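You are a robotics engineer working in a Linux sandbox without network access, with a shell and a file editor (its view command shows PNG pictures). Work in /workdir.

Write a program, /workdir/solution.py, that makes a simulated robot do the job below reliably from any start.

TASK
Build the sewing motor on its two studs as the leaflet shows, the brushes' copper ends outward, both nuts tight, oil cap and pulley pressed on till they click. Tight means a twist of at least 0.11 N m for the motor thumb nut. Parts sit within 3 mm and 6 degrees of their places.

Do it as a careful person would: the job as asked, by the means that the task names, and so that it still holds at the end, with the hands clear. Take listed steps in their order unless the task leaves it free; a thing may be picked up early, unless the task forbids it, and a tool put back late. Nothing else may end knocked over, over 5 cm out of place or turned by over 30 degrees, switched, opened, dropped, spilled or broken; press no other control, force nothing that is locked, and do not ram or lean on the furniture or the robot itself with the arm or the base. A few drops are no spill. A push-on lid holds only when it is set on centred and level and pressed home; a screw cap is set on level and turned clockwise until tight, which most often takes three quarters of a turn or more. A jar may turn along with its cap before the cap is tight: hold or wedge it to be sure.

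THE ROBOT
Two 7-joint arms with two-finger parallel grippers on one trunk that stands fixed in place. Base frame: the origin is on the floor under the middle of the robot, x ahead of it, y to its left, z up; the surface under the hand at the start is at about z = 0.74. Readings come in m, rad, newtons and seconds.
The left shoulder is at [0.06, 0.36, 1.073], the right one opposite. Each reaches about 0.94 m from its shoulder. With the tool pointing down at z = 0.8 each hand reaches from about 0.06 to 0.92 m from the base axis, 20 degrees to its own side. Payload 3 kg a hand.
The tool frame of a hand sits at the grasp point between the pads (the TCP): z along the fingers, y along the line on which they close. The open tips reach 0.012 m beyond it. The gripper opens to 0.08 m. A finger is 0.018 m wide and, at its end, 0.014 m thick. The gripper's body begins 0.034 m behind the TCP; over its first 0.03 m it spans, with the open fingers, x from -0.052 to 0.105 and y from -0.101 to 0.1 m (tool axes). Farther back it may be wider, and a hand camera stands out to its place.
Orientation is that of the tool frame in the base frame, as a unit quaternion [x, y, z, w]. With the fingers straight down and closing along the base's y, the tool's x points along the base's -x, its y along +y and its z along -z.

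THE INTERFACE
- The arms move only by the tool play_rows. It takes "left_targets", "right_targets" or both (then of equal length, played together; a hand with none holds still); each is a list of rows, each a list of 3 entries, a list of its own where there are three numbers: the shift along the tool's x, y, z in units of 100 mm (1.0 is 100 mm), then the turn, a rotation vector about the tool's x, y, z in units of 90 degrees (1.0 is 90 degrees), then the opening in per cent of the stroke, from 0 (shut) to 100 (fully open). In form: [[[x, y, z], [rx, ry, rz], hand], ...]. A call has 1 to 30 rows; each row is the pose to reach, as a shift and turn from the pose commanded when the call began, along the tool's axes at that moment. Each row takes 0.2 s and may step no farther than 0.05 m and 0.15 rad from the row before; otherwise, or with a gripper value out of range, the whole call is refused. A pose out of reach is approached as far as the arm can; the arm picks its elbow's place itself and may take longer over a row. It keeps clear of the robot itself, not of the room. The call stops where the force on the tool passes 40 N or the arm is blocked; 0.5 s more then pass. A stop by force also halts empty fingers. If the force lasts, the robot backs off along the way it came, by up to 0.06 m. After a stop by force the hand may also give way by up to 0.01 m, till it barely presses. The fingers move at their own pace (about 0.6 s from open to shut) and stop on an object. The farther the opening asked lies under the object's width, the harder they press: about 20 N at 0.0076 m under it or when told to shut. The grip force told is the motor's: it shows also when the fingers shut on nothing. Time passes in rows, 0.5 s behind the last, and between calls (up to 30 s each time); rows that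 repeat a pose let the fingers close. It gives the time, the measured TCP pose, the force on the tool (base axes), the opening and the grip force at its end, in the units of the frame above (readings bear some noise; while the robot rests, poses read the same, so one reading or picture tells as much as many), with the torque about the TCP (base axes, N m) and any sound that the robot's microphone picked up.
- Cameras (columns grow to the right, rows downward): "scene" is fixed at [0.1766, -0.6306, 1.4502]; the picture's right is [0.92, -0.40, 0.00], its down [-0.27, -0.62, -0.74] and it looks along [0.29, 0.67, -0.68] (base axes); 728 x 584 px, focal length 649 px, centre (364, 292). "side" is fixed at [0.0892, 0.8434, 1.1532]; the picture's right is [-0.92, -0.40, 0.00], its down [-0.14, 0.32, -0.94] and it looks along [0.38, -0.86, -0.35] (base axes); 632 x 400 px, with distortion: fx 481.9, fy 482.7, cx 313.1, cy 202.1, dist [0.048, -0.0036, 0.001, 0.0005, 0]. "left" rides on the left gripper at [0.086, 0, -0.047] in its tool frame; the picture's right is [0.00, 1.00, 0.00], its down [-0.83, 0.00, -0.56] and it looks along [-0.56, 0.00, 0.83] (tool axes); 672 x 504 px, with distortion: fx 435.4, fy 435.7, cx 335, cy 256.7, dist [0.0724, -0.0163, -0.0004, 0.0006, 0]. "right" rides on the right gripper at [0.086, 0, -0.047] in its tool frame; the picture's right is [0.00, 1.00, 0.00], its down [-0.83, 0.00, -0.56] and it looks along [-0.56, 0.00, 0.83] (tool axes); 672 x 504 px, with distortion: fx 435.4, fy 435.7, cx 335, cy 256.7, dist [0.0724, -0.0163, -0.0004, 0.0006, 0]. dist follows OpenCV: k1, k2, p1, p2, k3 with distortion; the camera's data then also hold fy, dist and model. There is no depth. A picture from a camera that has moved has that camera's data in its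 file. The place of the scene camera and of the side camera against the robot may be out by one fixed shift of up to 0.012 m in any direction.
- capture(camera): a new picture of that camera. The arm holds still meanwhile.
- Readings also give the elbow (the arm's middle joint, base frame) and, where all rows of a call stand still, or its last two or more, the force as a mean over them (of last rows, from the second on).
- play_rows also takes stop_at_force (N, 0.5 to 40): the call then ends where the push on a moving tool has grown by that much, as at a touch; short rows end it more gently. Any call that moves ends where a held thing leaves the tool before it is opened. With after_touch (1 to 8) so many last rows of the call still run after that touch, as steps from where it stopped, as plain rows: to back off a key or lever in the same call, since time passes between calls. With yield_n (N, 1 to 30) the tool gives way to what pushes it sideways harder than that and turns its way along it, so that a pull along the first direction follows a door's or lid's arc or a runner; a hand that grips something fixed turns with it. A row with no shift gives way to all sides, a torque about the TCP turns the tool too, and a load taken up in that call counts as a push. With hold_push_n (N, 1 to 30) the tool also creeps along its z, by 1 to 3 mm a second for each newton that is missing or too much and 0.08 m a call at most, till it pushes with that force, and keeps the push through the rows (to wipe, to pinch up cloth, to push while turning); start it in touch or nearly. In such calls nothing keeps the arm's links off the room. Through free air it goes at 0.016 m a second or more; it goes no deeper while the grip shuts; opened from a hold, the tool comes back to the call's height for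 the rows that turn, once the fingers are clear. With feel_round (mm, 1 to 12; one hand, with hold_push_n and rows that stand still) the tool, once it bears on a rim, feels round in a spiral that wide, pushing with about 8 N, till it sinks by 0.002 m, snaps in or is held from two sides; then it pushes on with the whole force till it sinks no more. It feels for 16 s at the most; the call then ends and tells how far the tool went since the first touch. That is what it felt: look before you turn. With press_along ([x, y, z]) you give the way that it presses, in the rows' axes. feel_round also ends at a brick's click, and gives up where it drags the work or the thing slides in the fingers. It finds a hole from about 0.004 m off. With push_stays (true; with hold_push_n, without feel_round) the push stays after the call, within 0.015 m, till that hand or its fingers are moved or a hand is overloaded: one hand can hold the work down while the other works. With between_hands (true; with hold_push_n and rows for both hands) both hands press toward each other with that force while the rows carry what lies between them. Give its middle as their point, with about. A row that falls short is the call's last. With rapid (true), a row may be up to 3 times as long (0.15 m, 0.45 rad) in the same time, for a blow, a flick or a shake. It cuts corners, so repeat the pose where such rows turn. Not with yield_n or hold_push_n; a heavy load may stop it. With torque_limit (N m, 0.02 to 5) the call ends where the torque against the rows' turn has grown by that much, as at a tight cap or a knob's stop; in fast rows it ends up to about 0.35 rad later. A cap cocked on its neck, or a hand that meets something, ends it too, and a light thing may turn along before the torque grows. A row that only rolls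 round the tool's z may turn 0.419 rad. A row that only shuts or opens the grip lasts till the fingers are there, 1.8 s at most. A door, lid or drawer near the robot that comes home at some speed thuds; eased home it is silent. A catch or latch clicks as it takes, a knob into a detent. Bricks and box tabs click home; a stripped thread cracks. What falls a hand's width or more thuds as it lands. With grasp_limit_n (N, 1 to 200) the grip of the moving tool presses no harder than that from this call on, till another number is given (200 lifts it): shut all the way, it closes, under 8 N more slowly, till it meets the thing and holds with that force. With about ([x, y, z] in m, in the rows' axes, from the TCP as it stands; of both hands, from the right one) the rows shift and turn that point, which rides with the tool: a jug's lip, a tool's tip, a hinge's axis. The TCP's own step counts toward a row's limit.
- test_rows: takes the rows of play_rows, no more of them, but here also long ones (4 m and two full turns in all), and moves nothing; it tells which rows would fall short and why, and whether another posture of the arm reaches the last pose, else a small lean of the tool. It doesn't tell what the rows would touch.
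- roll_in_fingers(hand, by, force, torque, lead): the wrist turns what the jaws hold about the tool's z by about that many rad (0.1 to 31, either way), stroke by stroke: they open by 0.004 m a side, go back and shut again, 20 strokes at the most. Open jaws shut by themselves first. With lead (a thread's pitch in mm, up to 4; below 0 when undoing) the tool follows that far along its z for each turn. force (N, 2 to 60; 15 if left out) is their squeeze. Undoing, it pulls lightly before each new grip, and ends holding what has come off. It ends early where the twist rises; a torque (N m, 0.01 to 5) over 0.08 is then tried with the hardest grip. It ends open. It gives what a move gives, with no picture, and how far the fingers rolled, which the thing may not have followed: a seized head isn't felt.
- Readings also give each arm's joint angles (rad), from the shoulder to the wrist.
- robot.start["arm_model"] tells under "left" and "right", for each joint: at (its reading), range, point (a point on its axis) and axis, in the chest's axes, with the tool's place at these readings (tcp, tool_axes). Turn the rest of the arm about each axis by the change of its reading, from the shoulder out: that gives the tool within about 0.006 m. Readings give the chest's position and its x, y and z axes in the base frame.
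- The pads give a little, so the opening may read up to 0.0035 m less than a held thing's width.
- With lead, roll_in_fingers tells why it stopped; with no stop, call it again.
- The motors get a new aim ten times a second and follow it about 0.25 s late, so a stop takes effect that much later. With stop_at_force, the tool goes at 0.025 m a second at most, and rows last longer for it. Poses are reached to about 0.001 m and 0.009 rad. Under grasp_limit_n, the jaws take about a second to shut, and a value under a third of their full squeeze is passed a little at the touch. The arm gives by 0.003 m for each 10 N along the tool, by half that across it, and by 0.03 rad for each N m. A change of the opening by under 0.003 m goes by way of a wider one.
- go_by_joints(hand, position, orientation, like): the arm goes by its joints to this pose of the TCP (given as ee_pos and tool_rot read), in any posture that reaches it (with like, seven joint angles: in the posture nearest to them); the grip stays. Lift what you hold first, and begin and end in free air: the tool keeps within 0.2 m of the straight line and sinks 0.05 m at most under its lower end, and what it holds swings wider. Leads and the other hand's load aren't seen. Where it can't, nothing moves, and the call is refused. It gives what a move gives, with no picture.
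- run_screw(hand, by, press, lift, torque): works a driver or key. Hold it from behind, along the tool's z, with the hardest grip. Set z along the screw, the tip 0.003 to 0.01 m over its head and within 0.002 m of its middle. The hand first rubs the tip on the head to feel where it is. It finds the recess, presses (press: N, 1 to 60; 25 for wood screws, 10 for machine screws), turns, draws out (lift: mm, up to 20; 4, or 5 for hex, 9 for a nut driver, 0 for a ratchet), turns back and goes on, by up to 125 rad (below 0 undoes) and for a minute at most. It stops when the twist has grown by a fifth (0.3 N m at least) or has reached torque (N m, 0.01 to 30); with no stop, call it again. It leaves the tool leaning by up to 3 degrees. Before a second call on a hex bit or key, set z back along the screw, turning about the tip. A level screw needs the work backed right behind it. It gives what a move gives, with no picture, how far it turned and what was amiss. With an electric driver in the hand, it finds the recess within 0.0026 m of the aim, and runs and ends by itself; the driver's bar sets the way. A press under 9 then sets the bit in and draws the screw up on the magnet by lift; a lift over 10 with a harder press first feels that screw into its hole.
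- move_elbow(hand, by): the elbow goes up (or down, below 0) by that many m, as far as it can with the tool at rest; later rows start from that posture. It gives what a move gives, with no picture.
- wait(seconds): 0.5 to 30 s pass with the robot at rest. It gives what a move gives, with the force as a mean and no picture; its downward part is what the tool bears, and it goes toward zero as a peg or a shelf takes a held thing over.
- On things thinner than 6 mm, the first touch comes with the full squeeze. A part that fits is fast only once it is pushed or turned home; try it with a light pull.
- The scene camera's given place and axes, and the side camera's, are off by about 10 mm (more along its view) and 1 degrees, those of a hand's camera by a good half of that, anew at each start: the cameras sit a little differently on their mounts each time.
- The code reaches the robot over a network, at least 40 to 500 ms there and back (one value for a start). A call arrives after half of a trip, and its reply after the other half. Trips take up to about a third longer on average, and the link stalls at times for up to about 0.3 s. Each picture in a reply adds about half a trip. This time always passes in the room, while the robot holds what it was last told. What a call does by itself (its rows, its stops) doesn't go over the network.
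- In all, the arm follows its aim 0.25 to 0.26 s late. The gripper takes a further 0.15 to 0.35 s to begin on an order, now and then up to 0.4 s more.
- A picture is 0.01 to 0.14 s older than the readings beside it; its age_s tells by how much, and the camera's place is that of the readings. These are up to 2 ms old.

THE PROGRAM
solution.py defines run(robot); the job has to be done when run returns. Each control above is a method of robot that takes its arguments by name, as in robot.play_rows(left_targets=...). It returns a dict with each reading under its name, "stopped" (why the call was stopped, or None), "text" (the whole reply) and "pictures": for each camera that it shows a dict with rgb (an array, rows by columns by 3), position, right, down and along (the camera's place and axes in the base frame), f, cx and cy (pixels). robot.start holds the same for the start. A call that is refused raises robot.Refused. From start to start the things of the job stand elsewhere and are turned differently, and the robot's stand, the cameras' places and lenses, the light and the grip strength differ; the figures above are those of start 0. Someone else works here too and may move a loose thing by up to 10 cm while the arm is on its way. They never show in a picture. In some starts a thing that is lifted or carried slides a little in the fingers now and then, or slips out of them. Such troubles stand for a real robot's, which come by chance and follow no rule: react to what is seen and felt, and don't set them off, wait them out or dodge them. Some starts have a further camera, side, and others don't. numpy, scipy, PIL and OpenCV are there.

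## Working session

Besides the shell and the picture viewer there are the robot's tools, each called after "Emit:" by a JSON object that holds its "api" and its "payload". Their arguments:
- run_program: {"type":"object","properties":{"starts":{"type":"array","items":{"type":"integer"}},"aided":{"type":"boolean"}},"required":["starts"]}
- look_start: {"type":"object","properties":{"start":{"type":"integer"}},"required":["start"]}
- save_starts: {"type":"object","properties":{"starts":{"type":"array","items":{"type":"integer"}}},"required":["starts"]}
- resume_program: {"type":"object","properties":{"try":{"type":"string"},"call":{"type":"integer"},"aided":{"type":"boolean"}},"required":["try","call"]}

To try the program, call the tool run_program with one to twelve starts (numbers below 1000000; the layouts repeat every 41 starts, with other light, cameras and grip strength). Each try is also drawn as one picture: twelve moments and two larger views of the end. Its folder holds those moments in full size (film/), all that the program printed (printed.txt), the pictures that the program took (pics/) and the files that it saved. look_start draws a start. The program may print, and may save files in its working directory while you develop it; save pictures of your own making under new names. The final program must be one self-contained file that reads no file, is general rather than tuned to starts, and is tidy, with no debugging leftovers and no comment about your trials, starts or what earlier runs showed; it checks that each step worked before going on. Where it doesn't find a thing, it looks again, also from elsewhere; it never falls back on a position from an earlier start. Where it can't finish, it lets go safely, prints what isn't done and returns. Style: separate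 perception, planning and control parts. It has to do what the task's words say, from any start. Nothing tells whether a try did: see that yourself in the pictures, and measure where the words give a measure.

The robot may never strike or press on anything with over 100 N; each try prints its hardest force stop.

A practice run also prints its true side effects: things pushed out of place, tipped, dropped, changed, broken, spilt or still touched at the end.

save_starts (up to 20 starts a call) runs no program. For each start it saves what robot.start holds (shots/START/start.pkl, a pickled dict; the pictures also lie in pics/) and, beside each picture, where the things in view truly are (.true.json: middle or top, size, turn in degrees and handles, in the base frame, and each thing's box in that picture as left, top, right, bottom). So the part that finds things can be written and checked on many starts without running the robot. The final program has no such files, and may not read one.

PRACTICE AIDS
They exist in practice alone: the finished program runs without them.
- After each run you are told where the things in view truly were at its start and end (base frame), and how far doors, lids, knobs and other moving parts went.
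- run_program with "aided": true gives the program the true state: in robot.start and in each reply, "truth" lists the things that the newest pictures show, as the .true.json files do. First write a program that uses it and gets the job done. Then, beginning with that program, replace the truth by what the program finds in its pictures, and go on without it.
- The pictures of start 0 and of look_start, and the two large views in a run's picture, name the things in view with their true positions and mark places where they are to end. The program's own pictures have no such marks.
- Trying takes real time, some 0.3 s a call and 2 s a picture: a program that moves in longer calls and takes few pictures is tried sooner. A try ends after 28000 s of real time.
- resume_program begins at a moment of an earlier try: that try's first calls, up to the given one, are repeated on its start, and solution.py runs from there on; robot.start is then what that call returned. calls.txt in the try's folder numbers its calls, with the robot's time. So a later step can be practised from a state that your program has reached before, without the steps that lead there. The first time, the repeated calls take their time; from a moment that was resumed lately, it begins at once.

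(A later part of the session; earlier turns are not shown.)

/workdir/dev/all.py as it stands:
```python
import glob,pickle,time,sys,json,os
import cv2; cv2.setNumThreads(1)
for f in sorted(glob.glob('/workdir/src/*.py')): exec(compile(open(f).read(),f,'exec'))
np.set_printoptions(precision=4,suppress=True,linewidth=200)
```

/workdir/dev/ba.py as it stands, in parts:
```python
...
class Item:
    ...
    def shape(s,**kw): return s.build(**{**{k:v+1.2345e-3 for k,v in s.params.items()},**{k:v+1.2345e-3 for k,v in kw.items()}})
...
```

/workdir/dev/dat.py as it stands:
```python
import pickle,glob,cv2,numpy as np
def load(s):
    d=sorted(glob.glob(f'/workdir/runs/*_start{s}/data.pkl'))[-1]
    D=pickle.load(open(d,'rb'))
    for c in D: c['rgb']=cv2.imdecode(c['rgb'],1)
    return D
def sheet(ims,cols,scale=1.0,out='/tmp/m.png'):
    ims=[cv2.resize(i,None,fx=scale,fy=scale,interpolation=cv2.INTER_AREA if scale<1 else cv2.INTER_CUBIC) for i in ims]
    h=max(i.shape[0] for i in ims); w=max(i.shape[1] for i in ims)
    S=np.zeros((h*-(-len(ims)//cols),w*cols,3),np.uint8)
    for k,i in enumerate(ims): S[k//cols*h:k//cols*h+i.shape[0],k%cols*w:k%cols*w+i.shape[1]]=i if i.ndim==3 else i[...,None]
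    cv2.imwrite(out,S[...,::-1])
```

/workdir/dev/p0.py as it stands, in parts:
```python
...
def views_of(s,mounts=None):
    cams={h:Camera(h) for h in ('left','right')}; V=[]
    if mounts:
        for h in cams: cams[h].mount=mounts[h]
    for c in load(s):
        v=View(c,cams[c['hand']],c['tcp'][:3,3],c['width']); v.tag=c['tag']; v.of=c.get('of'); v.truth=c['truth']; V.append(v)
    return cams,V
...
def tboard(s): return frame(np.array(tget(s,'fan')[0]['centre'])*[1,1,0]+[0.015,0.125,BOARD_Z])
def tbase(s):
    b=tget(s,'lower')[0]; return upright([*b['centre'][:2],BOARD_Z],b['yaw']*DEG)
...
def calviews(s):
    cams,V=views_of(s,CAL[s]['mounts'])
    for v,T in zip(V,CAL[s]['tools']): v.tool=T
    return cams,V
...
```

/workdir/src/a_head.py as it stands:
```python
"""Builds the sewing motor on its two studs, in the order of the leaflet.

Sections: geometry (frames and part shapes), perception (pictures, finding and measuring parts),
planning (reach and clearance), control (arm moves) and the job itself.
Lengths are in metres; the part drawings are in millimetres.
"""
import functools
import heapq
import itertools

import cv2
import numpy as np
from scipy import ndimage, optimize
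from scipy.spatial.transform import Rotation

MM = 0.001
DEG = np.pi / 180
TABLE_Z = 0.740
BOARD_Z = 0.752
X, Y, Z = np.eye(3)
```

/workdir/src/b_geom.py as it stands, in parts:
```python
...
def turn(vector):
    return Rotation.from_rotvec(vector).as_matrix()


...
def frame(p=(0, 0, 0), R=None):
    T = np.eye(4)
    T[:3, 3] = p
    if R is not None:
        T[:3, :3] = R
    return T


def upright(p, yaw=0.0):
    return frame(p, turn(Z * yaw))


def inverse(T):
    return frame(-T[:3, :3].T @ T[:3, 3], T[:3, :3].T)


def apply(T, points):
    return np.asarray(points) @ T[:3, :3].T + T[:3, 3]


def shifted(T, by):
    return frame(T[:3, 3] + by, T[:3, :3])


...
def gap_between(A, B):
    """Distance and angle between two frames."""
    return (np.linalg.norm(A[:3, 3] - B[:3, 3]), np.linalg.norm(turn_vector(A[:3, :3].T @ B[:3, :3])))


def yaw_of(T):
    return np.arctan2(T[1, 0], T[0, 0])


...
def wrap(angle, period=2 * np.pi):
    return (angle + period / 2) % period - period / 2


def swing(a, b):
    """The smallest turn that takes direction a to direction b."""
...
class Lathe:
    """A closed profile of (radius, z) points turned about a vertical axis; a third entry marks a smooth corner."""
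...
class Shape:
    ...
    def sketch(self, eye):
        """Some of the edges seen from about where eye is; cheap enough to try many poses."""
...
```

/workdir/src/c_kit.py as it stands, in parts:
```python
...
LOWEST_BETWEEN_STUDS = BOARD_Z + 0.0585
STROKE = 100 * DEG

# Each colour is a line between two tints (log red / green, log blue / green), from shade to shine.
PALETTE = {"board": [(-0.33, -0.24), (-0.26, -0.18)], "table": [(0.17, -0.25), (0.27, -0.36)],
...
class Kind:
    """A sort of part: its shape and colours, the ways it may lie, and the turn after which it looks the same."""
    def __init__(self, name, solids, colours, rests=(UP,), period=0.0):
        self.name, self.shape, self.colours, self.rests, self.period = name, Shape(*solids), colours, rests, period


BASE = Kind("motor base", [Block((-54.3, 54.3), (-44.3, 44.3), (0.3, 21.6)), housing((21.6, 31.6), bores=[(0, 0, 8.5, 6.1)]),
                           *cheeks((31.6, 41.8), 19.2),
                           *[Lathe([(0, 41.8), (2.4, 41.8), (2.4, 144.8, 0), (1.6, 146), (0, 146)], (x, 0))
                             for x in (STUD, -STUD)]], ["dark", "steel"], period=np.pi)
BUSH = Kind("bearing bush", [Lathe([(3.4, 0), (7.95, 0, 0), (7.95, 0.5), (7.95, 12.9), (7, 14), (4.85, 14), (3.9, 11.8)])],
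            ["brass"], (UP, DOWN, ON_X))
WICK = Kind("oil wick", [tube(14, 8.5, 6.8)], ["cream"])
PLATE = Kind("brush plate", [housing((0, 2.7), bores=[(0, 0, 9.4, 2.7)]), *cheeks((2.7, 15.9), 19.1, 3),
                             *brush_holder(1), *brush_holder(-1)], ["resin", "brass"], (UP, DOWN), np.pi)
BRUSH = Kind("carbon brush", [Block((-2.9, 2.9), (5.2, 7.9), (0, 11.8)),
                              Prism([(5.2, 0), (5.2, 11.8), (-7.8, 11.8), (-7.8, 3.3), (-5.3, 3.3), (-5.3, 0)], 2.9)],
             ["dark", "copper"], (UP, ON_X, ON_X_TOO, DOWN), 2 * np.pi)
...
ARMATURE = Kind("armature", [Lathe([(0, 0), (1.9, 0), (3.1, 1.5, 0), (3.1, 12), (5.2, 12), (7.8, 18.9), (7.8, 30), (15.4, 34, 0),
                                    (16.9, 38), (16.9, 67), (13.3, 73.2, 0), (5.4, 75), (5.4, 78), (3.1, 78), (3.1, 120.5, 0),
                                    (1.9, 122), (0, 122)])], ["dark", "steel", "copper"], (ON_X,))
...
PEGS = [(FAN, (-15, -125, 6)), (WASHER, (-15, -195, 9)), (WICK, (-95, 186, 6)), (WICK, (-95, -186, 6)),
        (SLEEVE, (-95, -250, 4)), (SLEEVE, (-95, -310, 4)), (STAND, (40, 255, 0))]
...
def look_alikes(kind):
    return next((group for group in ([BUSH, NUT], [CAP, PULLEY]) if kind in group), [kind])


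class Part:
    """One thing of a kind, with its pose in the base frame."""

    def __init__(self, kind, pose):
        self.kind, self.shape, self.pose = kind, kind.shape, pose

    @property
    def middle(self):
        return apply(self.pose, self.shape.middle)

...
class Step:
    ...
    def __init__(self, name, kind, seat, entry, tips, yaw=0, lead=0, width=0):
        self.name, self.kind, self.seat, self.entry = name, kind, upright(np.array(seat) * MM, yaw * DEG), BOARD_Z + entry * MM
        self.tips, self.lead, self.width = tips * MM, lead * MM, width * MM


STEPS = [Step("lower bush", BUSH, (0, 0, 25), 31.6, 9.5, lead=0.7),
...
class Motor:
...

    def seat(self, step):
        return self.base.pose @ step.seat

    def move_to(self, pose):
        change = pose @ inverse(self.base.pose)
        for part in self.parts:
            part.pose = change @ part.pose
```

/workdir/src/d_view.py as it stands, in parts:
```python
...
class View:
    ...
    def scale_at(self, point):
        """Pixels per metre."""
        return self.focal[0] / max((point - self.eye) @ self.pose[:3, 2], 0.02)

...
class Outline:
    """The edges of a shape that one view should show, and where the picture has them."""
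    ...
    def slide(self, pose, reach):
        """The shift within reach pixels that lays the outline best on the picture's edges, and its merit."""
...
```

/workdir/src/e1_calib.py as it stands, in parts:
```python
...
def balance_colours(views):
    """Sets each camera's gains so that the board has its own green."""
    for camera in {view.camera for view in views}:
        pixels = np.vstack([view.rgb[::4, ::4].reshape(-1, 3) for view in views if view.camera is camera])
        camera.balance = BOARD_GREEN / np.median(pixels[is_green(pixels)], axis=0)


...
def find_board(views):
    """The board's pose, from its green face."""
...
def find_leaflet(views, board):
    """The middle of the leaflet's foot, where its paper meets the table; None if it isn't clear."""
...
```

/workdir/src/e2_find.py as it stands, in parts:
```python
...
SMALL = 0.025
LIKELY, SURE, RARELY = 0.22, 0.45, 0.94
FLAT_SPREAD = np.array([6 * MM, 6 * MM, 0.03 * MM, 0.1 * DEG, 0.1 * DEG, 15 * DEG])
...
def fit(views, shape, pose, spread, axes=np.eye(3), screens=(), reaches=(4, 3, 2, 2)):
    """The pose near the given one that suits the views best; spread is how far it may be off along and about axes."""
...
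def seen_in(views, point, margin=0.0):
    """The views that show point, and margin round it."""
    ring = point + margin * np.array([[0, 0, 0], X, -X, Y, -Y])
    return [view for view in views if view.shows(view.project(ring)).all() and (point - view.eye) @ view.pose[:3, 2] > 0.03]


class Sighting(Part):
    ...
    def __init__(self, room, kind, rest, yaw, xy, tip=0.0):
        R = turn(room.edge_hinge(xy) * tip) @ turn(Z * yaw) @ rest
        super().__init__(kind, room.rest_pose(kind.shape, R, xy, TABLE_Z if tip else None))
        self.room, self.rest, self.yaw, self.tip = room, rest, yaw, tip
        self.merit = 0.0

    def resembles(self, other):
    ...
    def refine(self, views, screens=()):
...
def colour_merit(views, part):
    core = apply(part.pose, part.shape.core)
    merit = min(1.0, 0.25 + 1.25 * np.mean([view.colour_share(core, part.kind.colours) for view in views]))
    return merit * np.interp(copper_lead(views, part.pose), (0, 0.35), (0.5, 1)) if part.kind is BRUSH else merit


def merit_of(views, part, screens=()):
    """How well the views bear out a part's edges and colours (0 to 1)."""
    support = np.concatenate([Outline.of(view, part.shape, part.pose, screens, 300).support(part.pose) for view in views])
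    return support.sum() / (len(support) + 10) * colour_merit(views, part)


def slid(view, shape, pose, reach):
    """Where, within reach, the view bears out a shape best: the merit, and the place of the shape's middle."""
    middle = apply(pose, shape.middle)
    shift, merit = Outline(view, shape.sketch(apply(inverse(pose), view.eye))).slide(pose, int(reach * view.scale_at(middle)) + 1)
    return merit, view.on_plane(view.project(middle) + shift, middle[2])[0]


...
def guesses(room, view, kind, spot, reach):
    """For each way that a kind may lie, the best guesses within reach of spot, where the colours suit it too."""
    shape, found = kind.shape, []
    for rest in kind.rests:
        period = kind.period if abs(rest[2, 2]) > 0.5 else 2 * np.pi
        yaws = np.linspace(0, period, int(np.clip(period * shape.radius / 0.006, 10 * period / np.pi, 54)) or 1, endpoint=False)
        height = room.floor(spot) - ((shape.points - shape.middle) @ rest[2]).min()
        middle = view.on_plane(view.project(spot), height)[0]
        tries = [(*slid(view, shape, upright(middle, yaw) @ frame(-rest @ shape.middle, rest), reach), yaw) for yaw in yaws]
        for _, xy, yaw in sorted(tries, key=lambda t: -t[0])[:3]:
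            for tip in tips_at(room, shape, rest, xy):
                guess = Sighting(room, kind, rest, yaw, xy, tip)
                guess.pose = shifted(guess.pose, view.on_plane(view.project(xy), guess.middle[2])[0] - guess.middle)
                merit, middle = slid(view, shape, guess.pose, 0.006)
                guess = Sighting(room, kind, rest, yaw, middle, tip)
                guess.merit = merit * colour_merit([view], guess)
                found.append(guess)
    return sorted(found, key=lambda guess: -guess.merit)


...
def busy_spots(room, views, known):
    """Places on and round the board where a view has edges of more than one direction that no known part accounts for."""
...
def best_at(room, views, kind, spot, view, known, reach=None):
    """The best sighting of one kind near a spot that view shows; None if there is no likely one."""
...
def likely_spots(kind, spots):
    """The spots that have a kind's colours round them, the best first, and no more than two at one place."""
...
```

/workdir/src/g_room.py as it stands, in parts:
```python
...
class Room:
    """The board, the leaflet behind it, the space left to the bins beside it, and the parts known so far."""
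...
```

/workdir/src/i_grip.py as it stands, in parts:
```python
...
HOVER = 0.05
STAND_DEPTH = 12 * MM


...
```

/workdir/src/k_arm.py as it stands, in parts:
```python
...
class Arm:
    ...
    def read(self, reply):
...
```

```bash
cd /workdir; cat > src/e3_track.py <<'E'


# ======================================================================================
# Perception: keeping track of what is known
# ======================================================================================

HELD_SPREAD = np.array([1.5 * MM, 0.2 * MM, 0.08 * MM, 0.1 * DEG, 0.2 * DEG, 0.2 * DEG])
SLID_SPREAD = np.array([5 * MM, 0.2 * MM, 3 * MM, 0.2 * DEG, 8 * DEG, 0.3 * DEG])
LEANING_SPREAD = np.array([4 * MM, 4 * MM, 0.1 * MM, 4 * DEG, 4 * DEG, 0.1 * DEG])
SHAFT_END = Kind("shaft end", [Lathe([(0, 108, 0), (3.1, 108, 0), (3.1, 120.6), (1.9, 122), (0, 122)])], ["steel"])


def screens_for(room, part):
    """The parts that may hide some of this one."""
    return [other for other in room.parts if other is not part
            and np.linalg.norm(other.middle - part.middle) < other.shape.radius + part.shape.radius + 0.03]


def refit(views, part, reach, screens=(), spread=FLAT_SPREAD):
    """The part, at its own height, where the views show it within reach of its known place; with the merit of that."""
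    near = sorted(seen_in(views, part.middle), key=lambda view: -view.scale_at(part.middle))[:3] or views[:1]
    pose = shifted(part.pose, slid(near[0], part.shape, part.pose, reach)[1] - part.middle) if reach else part.pose
    found = Part(part.kind, fit(near, part.shape, pose, spread, screens=screens))
    found.merit, found.on_peg = merit_of(near, found, screens), part.on_peg
    return found


def find_base(room, views):
    """The motor's base, from single views whose cameras need not be calibrated."""
    found = []
    for spot, view in likely_spots(BASE, busy_spots(room, views, []))[:10]:
        found += filter(None, [best_at(room, [view], BASE, spot, view, [])])
        if any(sighting.merit > SURE for sighting in found):
            break
    return max((sighting for sighting in found if sighting.merit > LIKELY), key=lambda sighting: sighting.merit, default=None)


def find_pegged(room, views):
    """The parts on the board's own pegs; the board's pose is made to suit them."""
    places = np.array([place for _, place in PEGS]) * MM
    parts = [refit(views, Part(kind, room.board @ frame(place), on_peg=True), 0.006) for (kind, _), place in zip(PEGS, places)]
    seen = apply(inverse(room.board), [part.pose[:3, 3] for part in parts])
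    good = np.array([part.merit > 0.35 for part in parts]) & (np.linalg.norm(seen - places, axis=1) < 0.008)
    if good.sum() >= 3:
        a, b = places[good] - places[good].mean(0), seen[good] - seen[good].mean(0)
        change = upright((0, 0, 0), np.arctan2(np.cross(a, b)[:, 2].sum(), np.sum(a[:, :2] * b[:, :2])))
        room.board = room.board @ shifted(change, (seen[good].mean(0) - apply(change, places[good].mean(0))) * [1, 1, 0])
    return [part if ok else Part(part.kind, room.board @ frame(place), on_peg=True) for part, place, ok in zip(parts, places, good)]


def resight(room, view, part):
    """A part as a close view shows it. It may turn out to be a look-alike, or to lie another way; None if it isn't there."""
    screens = screens_for(room, part)
    if part.kind is ARMATURE and part.on_peg:
        pivot = room.stand.pose[:3, 3] + Z * room.stand.shape.high[2]
        leans = [0 * X] + [turn(Z * bearing) @ X * lean for lean in (3 * DEG, 6 * DEG) for bearing in np.arange(0, 6.2, np.pi / 4)]
        poses = [frame(pivot, turn(lean)) @ frame(Z * -STAND_DEPTH) for lean in leans]
        poses.sort(key=lambda pose: -Outline(view, part.shape.sketch(apply(inverse(pose), view.eye))).slide(pose, 2)[1])
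        found = [refit([view], Part(ARMATURE, pose, on_peg=True), 0, spread=LEANING_SPREAD) for pose in poses[:4]]
    elif part.on_peg:
        found = [refit([view], part, 0.005, screens)]
    else:
        found = [part.again(view, screens)] if isinstance(part, Sighting) else []
        if part.shape.radius < SMALL or not found or found[0].merit < SURE:
            found += [best_at(room, [view], kind, part.middle, view, screens, 0.014) for kind in look_alikes(part.kind)]
    return max((sighting for sighting in found if sighting and sighting.merit > 0.3), key=lambda sighting: sighting.merit, default=None)


def measure_load(view, load, screens=()):
    """How a held part sits in the tool frame, and whether it has slid there; None if it can't be made out."""
    def fitted(in_hand, spread):
        part = Part(load.kind, fit([view], load.shape, view.tool @ in_hand, spread, view.tool[:3, :3], screens, (6, 4, 3, 2)))
        return edge_merit([view], part, screens), inverse(view.tool) @ part.pose

    merit, in_hand = fitted(load.in_hand, HELD_SPREAD)
    if merit > SURE and gap_between(in_hand, load.in_hand)[0] < 1.5 * MM:
        return in_hand, False
    starts = [frame([x, 0, z], turn(Y * pitch * DEG)) @ load.in_hand
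              for x in np.arange(-6, 6.1, 2) * MM for z in np.arange(-2, 10.1, 2) * MM for pitch in (-16, -8, 0, 8, 16)]
    edges = Outline.of(view, load.shape, view.tool @ load.in_hand, screens, 120)
    starts.sort(key=lambda start: -edges.slide(view.tool @ start, 2)[1])
    slid_merit, slid_in_hand = max((fitted(start, SLID_SPREAD) for start in starts[:6]), key=lambda result: result[0])
    if slid_merit > max(merit + 0.08, 0.3):
        return slid_in_hand, True
    return (in_hand, False) if merit > 0.25 else None


def measure_motor(view, motor, load=None):
    """Sets the motor to where a view shows its base; False if it isn't near its known place."""
    screens = [part for part in motor.parts[1:] if part.shape.radius > 0.016]
    screens += [Part(load.kind, view.tool @ load.in_hand)] if load else []
    for reach in (0, 0.012):
        base = refit([view], motor.base, reach, screens)
        if base.merit > 0.4:
            motor.move_to(frame([*base.pose[:2, 3], BOARD_Z], turn(Z * yaw_of(base.pose))))
            return True
    return False


def measure_shaft(view, motor, load=None):
    """Sets the armature's lean to where a view shows the end of its shaft."""
    armature = motor.last(ARMATURE)
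    foot = motor.base.pose @ frame(Z * 27 * MM)
    end = refit([view], Part(SHAFT_END, foot), 0.0025, [Part(load.kind, view.tool @ load.in_hand)] if load else [])
    if end.merit > 0.3 and gap_between(end.pose, foot)[0] < 0.0035:
        armature.pose = frame(foot[:3, 3], swing(Z, end.middle - foot[:3, 3]) @ foot[:3, :3])
E
python - <<'E'
p='/workdir/src/e2_find.py'; s=open(p).read()
a=s.index('def merit_of('); b=s.index('def slid(')
s=s[:a]+'''def edge_merit(views, part, screens=()):
    support = np.concatenate([Outline.of(view, part.shape, part.pose, screens, 300).support(part.pose) for view in views])
    return support.sum() / (len(support) + 10)


def merit_of(views, part, screens=()):
    """How well the views bear out a part's edges and colours (0 to 1)."""
    return edge_merit(views, part, screens) * colour_merit(views, part)


'''+s[b:]
s=s.replace('''        self.room, self.rest, self.yaw, self.tip = room, rest, yaw, tip
        self.merit = 0.0
''','''        self.room, self.rest, self.yaw, self.tip = room, rest, yaw, tip
''')
s=s.replace('''        return self

''','''        return self

    def again(self, view, screens=()):
        """The same sighting, measured anew in another view."""
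        found = copy.copy(self)
        found.pose = shifted(self.pose, slid(view, self.shape, self.pose, 0.004)[1] - self.middle)
        return found.refine([view], screens)

''',1)
s=s.replace("int(np.clip(period * shape.radius / 0.006, 10 * period / np.pi, 54)) or 1","int(np.clip(period * shape.radius * scale / 8, 10 * period / np.pi, 72)) or 1")
s=s.replace("    shape, found = kind.shape, []\n","    shape, scale, found = kind.shape, view.scale_at(spot), []\n")
open(p,'w').write(s)
p='/workdir/src/a_head.py'; s=open(p).read(); s=s.replace('import functools','import copy\nimport functools'); open(p,'w').write(s)
p='/workdir/src/c_kit.py'; s=open(p).read()
s=s.replace('''    def __init__(self, kind, pose):
        self.kind, self.shape, self.pose = kind, kind.shape, pose
''','''    def __init__(self, kind, pose, on_peg=False):
        self.kind, self.shape, self.pose, self.on_peg = kind, kind.shape, pose, on_peg
        self.merit = 0.0
''')
s=s.replace('''    def seat(self, step):
        return self.base.pose @ step.seat
''','''    def last(self, kind):
        return [part for part in self.parts if part.kind is kind][-1]

    def seat(self, step):
        return self.base.pose @ step.seat

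    def way_in(self, step):
        """The seat, moved to where the part stands that guides this one in."""
        seat = self.seat(step)
        if step.kind is BRUSH:
            return self.last(PLATE).pose @ frame(Z * (BOARD_Z - self.last(PLATE).pose[2, 3])) @ step.seat
        if step.kind is WICK:
            seat[:2, 3] = self.last(BUSH).middle[:2]
        if step.over_shaft:
            seat[:2, 3] = apply(self.last(ARMATURE).pose, Z * ARMATURE.shape.high[2])[:2]
        return seat
''')
s=s.replace('''        self.tips, self.lead, self.width = tips * MM, lead * MM, width * MM
''','''        self.tips, self.lead, self.width = tips * MM, lead * MM, width * MM
        self.over_shaft = entry > 148
''')
s=s.replace("STROKE = 100 * DEG\n","STROKE = 100 * DEG\nSTAND_DEPTH = 12 * MM\n")
open(p,'w').write(s)
p='/workdir/src/i_grip.py'; s=open(p).read(); s=s.replace("STAND_DEPTH = 12 * MM\n",""); open(p,'w').write(s)
E
cat > dev/t13.py <<'E'
# full start-up perception from the saved survey pictures, uncalibrated
exec(open('/workdir/dev/p0.py').read())
for s in range(*map(int,sys.argv[1:])):
    cams,V=views_of(s); H=[v for v in V if v.tag=='high']; t=time.time()
    room=Room(); room.board=find_board(H); balance_colours(H); b=find_base(room,H)
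    cams,V=calviews(s); W=[v for v in V if v.tag=='mid']; balance_colours(W); room.board=find_board(W); P=find_pegged(room,W)
    print(s,'%.0fs'%(time.time()-t),b and ('%.2f'%b.merit,((b.pose-tbase(s))[:2,3]*1e3).round(0).tolist(),round(wrap(yaw_of(b.pose)-yaw_of(tbase(s)),np.pi)/DEG,1)),((room.board-tboard(s))[:2,3]*1e3).round(1),'%.2f'%(yaw_of(room.board)/DEG),' '.join('%.2f'%p.merit for p in P),(apply(inverse(room.board),P[-1].pose[:3,3])[:2]*1e3).round(1),flush=True)
E
sleep 500; cat /tmp/r8.txt | cut -c1-170 | grep -v "12 $"
```

```text
42 23s 12 nut 0.53 r1,
43 46s 12 **bush 0.59 r0 tilt0 (bearing bush d0 t180), 
44 38s 12 stack 0.34, 
45 34s 12 pulley 0.65 r1, nut 0.50 r1,
46 37s 12 nut 0.51 r1, pulley 0.39 r0
47 31s 12 nut 0.53 r1, **brush 0.26 r3 tilt180 (carbon brush d4 t0)
48 17s 12 nut 0.62 r1, 
55 28s 12 armature 0.35, **brush 0.49 r3 tilt180 (carbon brush d0 t0), 
58 22s 12 pulley 0.44 r2
59 32s 10 
60 53s 12 pulley 0.44 r2
61 45s 11 **plate 0.44 r0 tilt4 (brush plate d2 t0), 
62 28s 12 nut 0.35 r0
63 34s 12 **brush 0.49 r3 tilt180 (carbon brush d0 t0),
66 33s 12 brush 0.31
69 35s 11 
73 21s 12 nut 0.61 r1, 
77 15s 12 brush 0.39
78 34s 12 **cap 0.53 r0 tilt0 (oil cap d3 t0),
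```

```bash
cd /workdir; export OMP_NUM_THREADS=1 OPENBLAS_NUM_THREADS=1; python - <<'E'
exec(open('/workdir/dev/p0.py').read())
F={}; [F.update(pickle.load(open(f,'rb'))) for f in glob.glob('/tmp/found*.pkl')]
for s in range(41,81):
    cams,V=calviews(s); F['leaflet',s]=find_leaflet([v for v in V if v.tag in('high','mid')],tboard(s))
pickle.dump(F,open('/workdir/dev/found.pkl','wb'))
E
(timeout 400 python dev/t13.py 41 81 > /tmp/a.txt 2>&1 & timeout 400 python dev/t12.py 41 61 > /tmp/b.txt 2>&1; wait); cat /tmp/a.txt | cut -c1-110; cat /tmp/b.txt
```

```text
41 4s ('0.47', [4.0, 2.0], np.float64(1.3)) [0.  0.2] 0.04 0.75 0.70 0.77 0.78 0.73 0.76 0.77 [ 40. 255.]
42 5s ('0.64', [-7.0, -3.0], np.float64(0.6)) [0.  0.1] 0.02 0.75 0.68 0.78 0.77 0.72 0.75 0.81 [ 40.1 255. ]
43 4s ('0.50', [2.0, 7.0], np.float64(0.6)) [-0.1  0.2] 0.03 0.78 0.67 0.78 0.77 0.72 0.79 0.78 [ 40.  254.8]
44 3s ('0.65', [-1.0, 3.0], np.float64(-0.1)) [0.1 0.5] 0.03 0.73 0.70 0.77 0.77 0.75 0.78 0.77 [ 40.  254.8]
45 4s ('0.48', [-3.0, -10.0], np.float64(-0.9)) [-0.3  0.2] -0.01 0.81 0.71 0.78 0.78 0.72 0.77 0.78 [ 40.  25
46 4s ('0.70', [-6.0, 9.0], np.float64(-0.4)) [-0.   0.2] 0.01 0.73 0.68 0.77 0.78 0.72 0.76 0.77 [ 40.1 255. 
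47 4s ('0.58', [-4.0, -8.0], np.float64(0.3)) [ 0.2 -0.1] 0.02 0.77 0.69 0.78 0.78 0.74 0.79 0.78 [ 40.1 254.9
48 4s ('0.66', [-7.0, 0.0], np.float64(-0.4)) [0.1 0.1] 0.00 0.76 0.69 0.76 0.79 0.73 0.77 0.71 [ 40.1 255. ]
49 3s ('0.69', [-10.0, -4.0], np.float64(0.3)) [-0.2  0.2] -0.02 0.78 0.68 0.74 0.78 0.72 0.79 0.58 [ 40.  254
50 4s ('0.57', [9.0, -11.0], np.float64(-0.3)) [ 0.3 -0. ] 0.00 0.79 0.71 0.78 0.79 0.72 0.79 0.78 [ 40.1 255.
51 3s ('0.62', [-1.0, 1.0], np.float64(-0.2)) [-0.   0.2] 0.02 0.78 0.69 0.80 0.78 0.72 0.79 0.82 [ 40. 255.]
52 4s ('0.65', [-6.0, 4.0], np.float64(-0.6)) [-0.2  0.4] -0.01 0.79 0.70 0.78 0.78 0.72 0.78 0.71 [ 40.  255.
53 4s ('0.57', [-1.0, 4.0], np.float64(0.1)) [-0.2 -0.2] 0.01 0.78 0.65 0.78 0.78 0.73 0.80 0.75 [ 40.  254.9]
54 4s ('0.55', [-1.0, -9.0], np.float64(-0.4)) [-0.1  0.2] -0.01 0.76 0.69 0.78 0.79 0.71 0.77 0.78 [ 40.1 254
55 5s ('0.52', [-6.0, 0.0], np.float64(0.3)) [-0.  -0.2] 0.02 0.76 0.67 0.77 0.77 0.72 0.80 0.76 [ 40.1 255.1]
56 5s ('0.63', [-5.0, 3.0], np.float64(-0.3)) [-0.2 -0.3] 0.01 0.77 0.71 0.77 0.77 0.70 0.75 0.76 [ 40.1 255.1
57 4s ('0.67', [-4.0, 6.0], np.float64(-0.6)) [-0.2  0.1] -0.00 0.73 0.68 0.78 0.76 0.73 0.74 0.74 [ 40.1 255.
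58 4s ('0.51', [9.0, -8.0], np.float64(1.7)) [-0.  -0.1] 0.02 0.64 0.67 0.76 0.77 0.74 0.80 0.77 [ 40.1 255.4]
59 4s ('0.71', [-1.0, -7.0], np.float64(-0.2)) [-0.  -0.1] 0.04 0.77 0.66 0.74 0.78 0.73 0.76 0.75 [ 40.1 255.
60 4s ('0.70', [-6.0, 2.0], np.float64(-0.7)) [-0.4  0.4] 0.01 0.78 0.68 0.79 0.76 0.70 0.76 0.79 [ 40.  255.1
61 4s ('0.66', [-3.0, 4.0], np.float64(0.5)) [-0.   0.2] 0.01 0.82 0.69 0.79 0.78 0.73 0.79 0.78 [ 40. 255.]
62 4s ('0.58', [3.0, -0.0], np.float64(1.3)) [-0.4  0.4] -0.01 0.75 0.70 0.77 0.79 0.76 0.77 0.79 [ 40.  255.2
63 4s ('0.58', [-4.0, -2.0], np.float64(-0.0)) [0.  0.4] -0.01 0.76 0.71 0.76 0.78 0.73 0.78 0.76 [ 40.  255.1
64 3s ('0.75', [4.0, 7.0], np.float64(0.2)) [-0.1  0.5] 0.00 0.64 0.66 0.77 0.78 0.74 0.76 0.74 [ 40. 255.]
65 3s ('0.71', [10.0, -2.0], np.float64(0.3)) [ 0.2 -0.1] 0.03 0.72 0.68 0.77 0.78 0.75 0.78 0.80 [ 40.  255.1
66 3s ('0.68', [-9.0, -13.0], np.float64(-0.2)) [-0.2  0.3] 0.01 0.76 0.68 0.80 0.78 0.72 0.78 0.80 [ 40.  254
67 3s ('0.48', [-4.0, -14.0], np.float64(-0.1)) [-0.2  0. ] 0.02 0.74 0.69 0.79 0.80 0.69 0.78 0.84 [ 40. 255.
68 4s ('0.66', [-2.0, 2.0], np.float64(-0.5)) [-0.2  0.1] -0.02 0.70 0.66 0.78 0.75 0.70 0.72 0.74 [ 39.9 255.
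69 5s ('0.56', [-7.0, 6.0], np.float64(0.6)) [-0.   0.1] 0.04 0.75 0.66 0.75 0.78 0.70 0.77 0.77 [ 40.  255.2]
70 4s ('0.48', [-1.0, 4.0], np.float64(-2.1)) [-0.5  0.3] -0.04 0.61 0.57 0.78 0.69 0.64 0.57 0.73 [ 40.  255.
71 4s ('0.46', [-3.0, 15.0], np.float64(-1.1)) [0.3 0.3] -0.02 0.75 0.70 0.78 0.78 0.72 0.78 0.75 [ 40.  254.9
72 3s ('0.70', [-1.0, 7.0], np.float64(-0.6)) [-0.3  0.7] -0.02 0.68 0.68 0.78 0.75 0.69 0.76 0.74 [ 40.  254.
73 4s ('0.60', [-5.0, 7.0], np.float64(0.5)) [-0.   0.6] 0.03 0.74 0.72 0.78 0.79 0.71 0.79 0.72 [ 40. 255.]
74 3s ('0.67', [5.0, -6.0], np.float64(0.5)) [-0.2  0.5] 0.01 0.72 0.68 0.75 0.78 0.72 0.79 0.75 [ 40.1 254.9]
75 3s ('0.56', [2.0, 3.0], np.float64(-0.6)) [0.  0.2] -0.00 0.80 0.67 0.72 0.79 0.70 0.73 0.78 [ 40.1 254.9]
76 3s ('0.55', [4.0, 7.0], np.float64(-0.6)) [-0.2  0.2] 0.02 0.78 0.68 0.67 0.76 0.70 0.77 0.67 [ 39.9 255. ]
77 5s ('0.61', [-4.0, -2.0], np.float64(-0.3)) [-0.4  0.1] -0.00 0.76 0.69 0.77 0.78 0.71 0.76 0.74 [ 40.  255
78 4s ('0.65', [-4.0, -2.0], np.float64(0.2)) [-0.2  0.2] 0.04 0.75 0.68 0.77 0.79 0.72 0.77 0.75 [ 40. 255.]
79 3s ('0.67', [0.0, -3.0], np.float64(-1.0)) [-0.1 -0. ] 0.00 0.75 0.64 0.78 0.76 0.70 0.72 0.75 [ 40.1 255. 
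80 4s ('0.53', [2.0, 7.0], np.float64(-0.3)) [-0.3  0. ] 0.01 0.70 0.66 0.77 0.75 0.70 0.70 0.70 [ 40.  255.1]
41 22s [stack l t0 l39>39 d0 c2] [armature l t90 l-12>78 d0 c3] [bush l t0 l-12>-12 d0 c2]
42 20s [brush l t0 l0>0 d0 c1] [armature l t90 l-12>78 d0 c2] **second nut: no way to take the thumb nut **pulley: no way to take the pulley
43 20s [brush l t0 l-0>0 d0 c0] **armature: no way to take the armature [shield l t17 l30>42 d0 c4] [nut l t0 l30>30 d0 c3]
44 24s [brush l t0 l39>39 d0 c3] **armature: no way to take the armature [nut l t0 l-12>-12 d0 c2] **second nut: no way to take the thumb nut
45 65s [bush l t0 l39>39 d0 c4] [wick l t0 l15>15 d0 c5] BLOCK[armature l t90 l-12>78 d0 c4] BLOCK[armature l t0 l0>0 d0 c1] BLOCK[armature l t0 l0>0 d0 c0] BLOCK[armature l t0 l0>0 d0 c0] BLOCK[armature l t0 l0>0 d0 c0] [shield l t12 l-12>-24 d0 c1] [bush l t90 l39>-30 d21 c7] [nut l t180 l47>-29 d104 c6] [nut l t90 l47>-29 d14 c7] [pulley l t180 l-29>47 d104 c5] [pulley l t90 l-29>47 d14 c6]
46 28s [wick l t0 l-29>-29 d0 c4] [plate l t16 l30>44 d0 c5] (first brush c2.3 o5) [stack l t16 l30>45 d0 c3] **armature: no way to take the armature [nut l t180 l-29>47 d104 c6] [nut l t90 l39>-30 d21 c9]
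47 23s [brush l t0 l-0>0 d0 c1] **second brush: no way to take the carbon brush [armature l t90 l-12>78 d0 c2] [shield l t0 l-12>-12 d0 c1] [nut l t0 l30>30 d0 c3] [nut l t180 l47>-29 d104 c7] [nut l t90 l-29>47 d14 c7]
48 32s **armature: no way to take the armature **upper bush: no way to take the bearing bush **first nut: no way to take the thumb nut **second nut: no way to take the thumb nut
49 13s **second brush: no way to take the carbon brush [armature l t90 l-12>78 d0 c2]
50 19s [bush l t0 l-29>-29 d0 c3] [brush l t0 l-12>-12 d0 c4] [armature l t90 l-29>61 d0 c4]
51 30s [bush l t0 l39>39 d0 c3] [plate l t0 l0>-0 d0 c0] [armature l t90 l-12>78 d0 c3] [nut l t0 l-12>-12 d0 c2]
```

```bash
cd /workdir; ls; ls src dev; wc -l src/*
```

```text
dev
pics
runs
shots
solution.py
src
start0
dev:
__pycache__
all.py
ba.py
cal.pkl
cal1.py
cal2.py
cal3.py
cal4.py
dat.py
dims.py
dims2.py
dims3.py
found.pkl
head.py
lib0.py
lib1.py
lib2.py
m0.pkl
mock0.py
mont.py
near.pkl
p0.py
r8.sh
reach.py
sh.py
shapes0.py
stats.py
t1.py
t10.py
t11.py
t12.py
t13.py
t2.py
t3.py
t4.py
t5.py
t6.py
t7.py
t8.py
t9.py
tool.py
tr.py
truth.pkl

src:
a_head.py
b_geom.py
c_kit.py
d_view.py
e1_calib.py
e2_find.py
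e3_track.py
f_kin.py
g_room.py
h_route.py
i_grip.py
k_arm.py
   21 src/a_head.py
  252 src/b_geom.py
  210 src/c_kit.py
  206 src/d_view.py
  113 src/e1_calib.py
  230 src/e2_find.py
  106 src/e3_track.py
   99 src/f_kin.py
  111 src/g_room.py
   86 src/h_route.py
  268 src/i_grip.py
  101 src/k_arm.py
 1803 total
```

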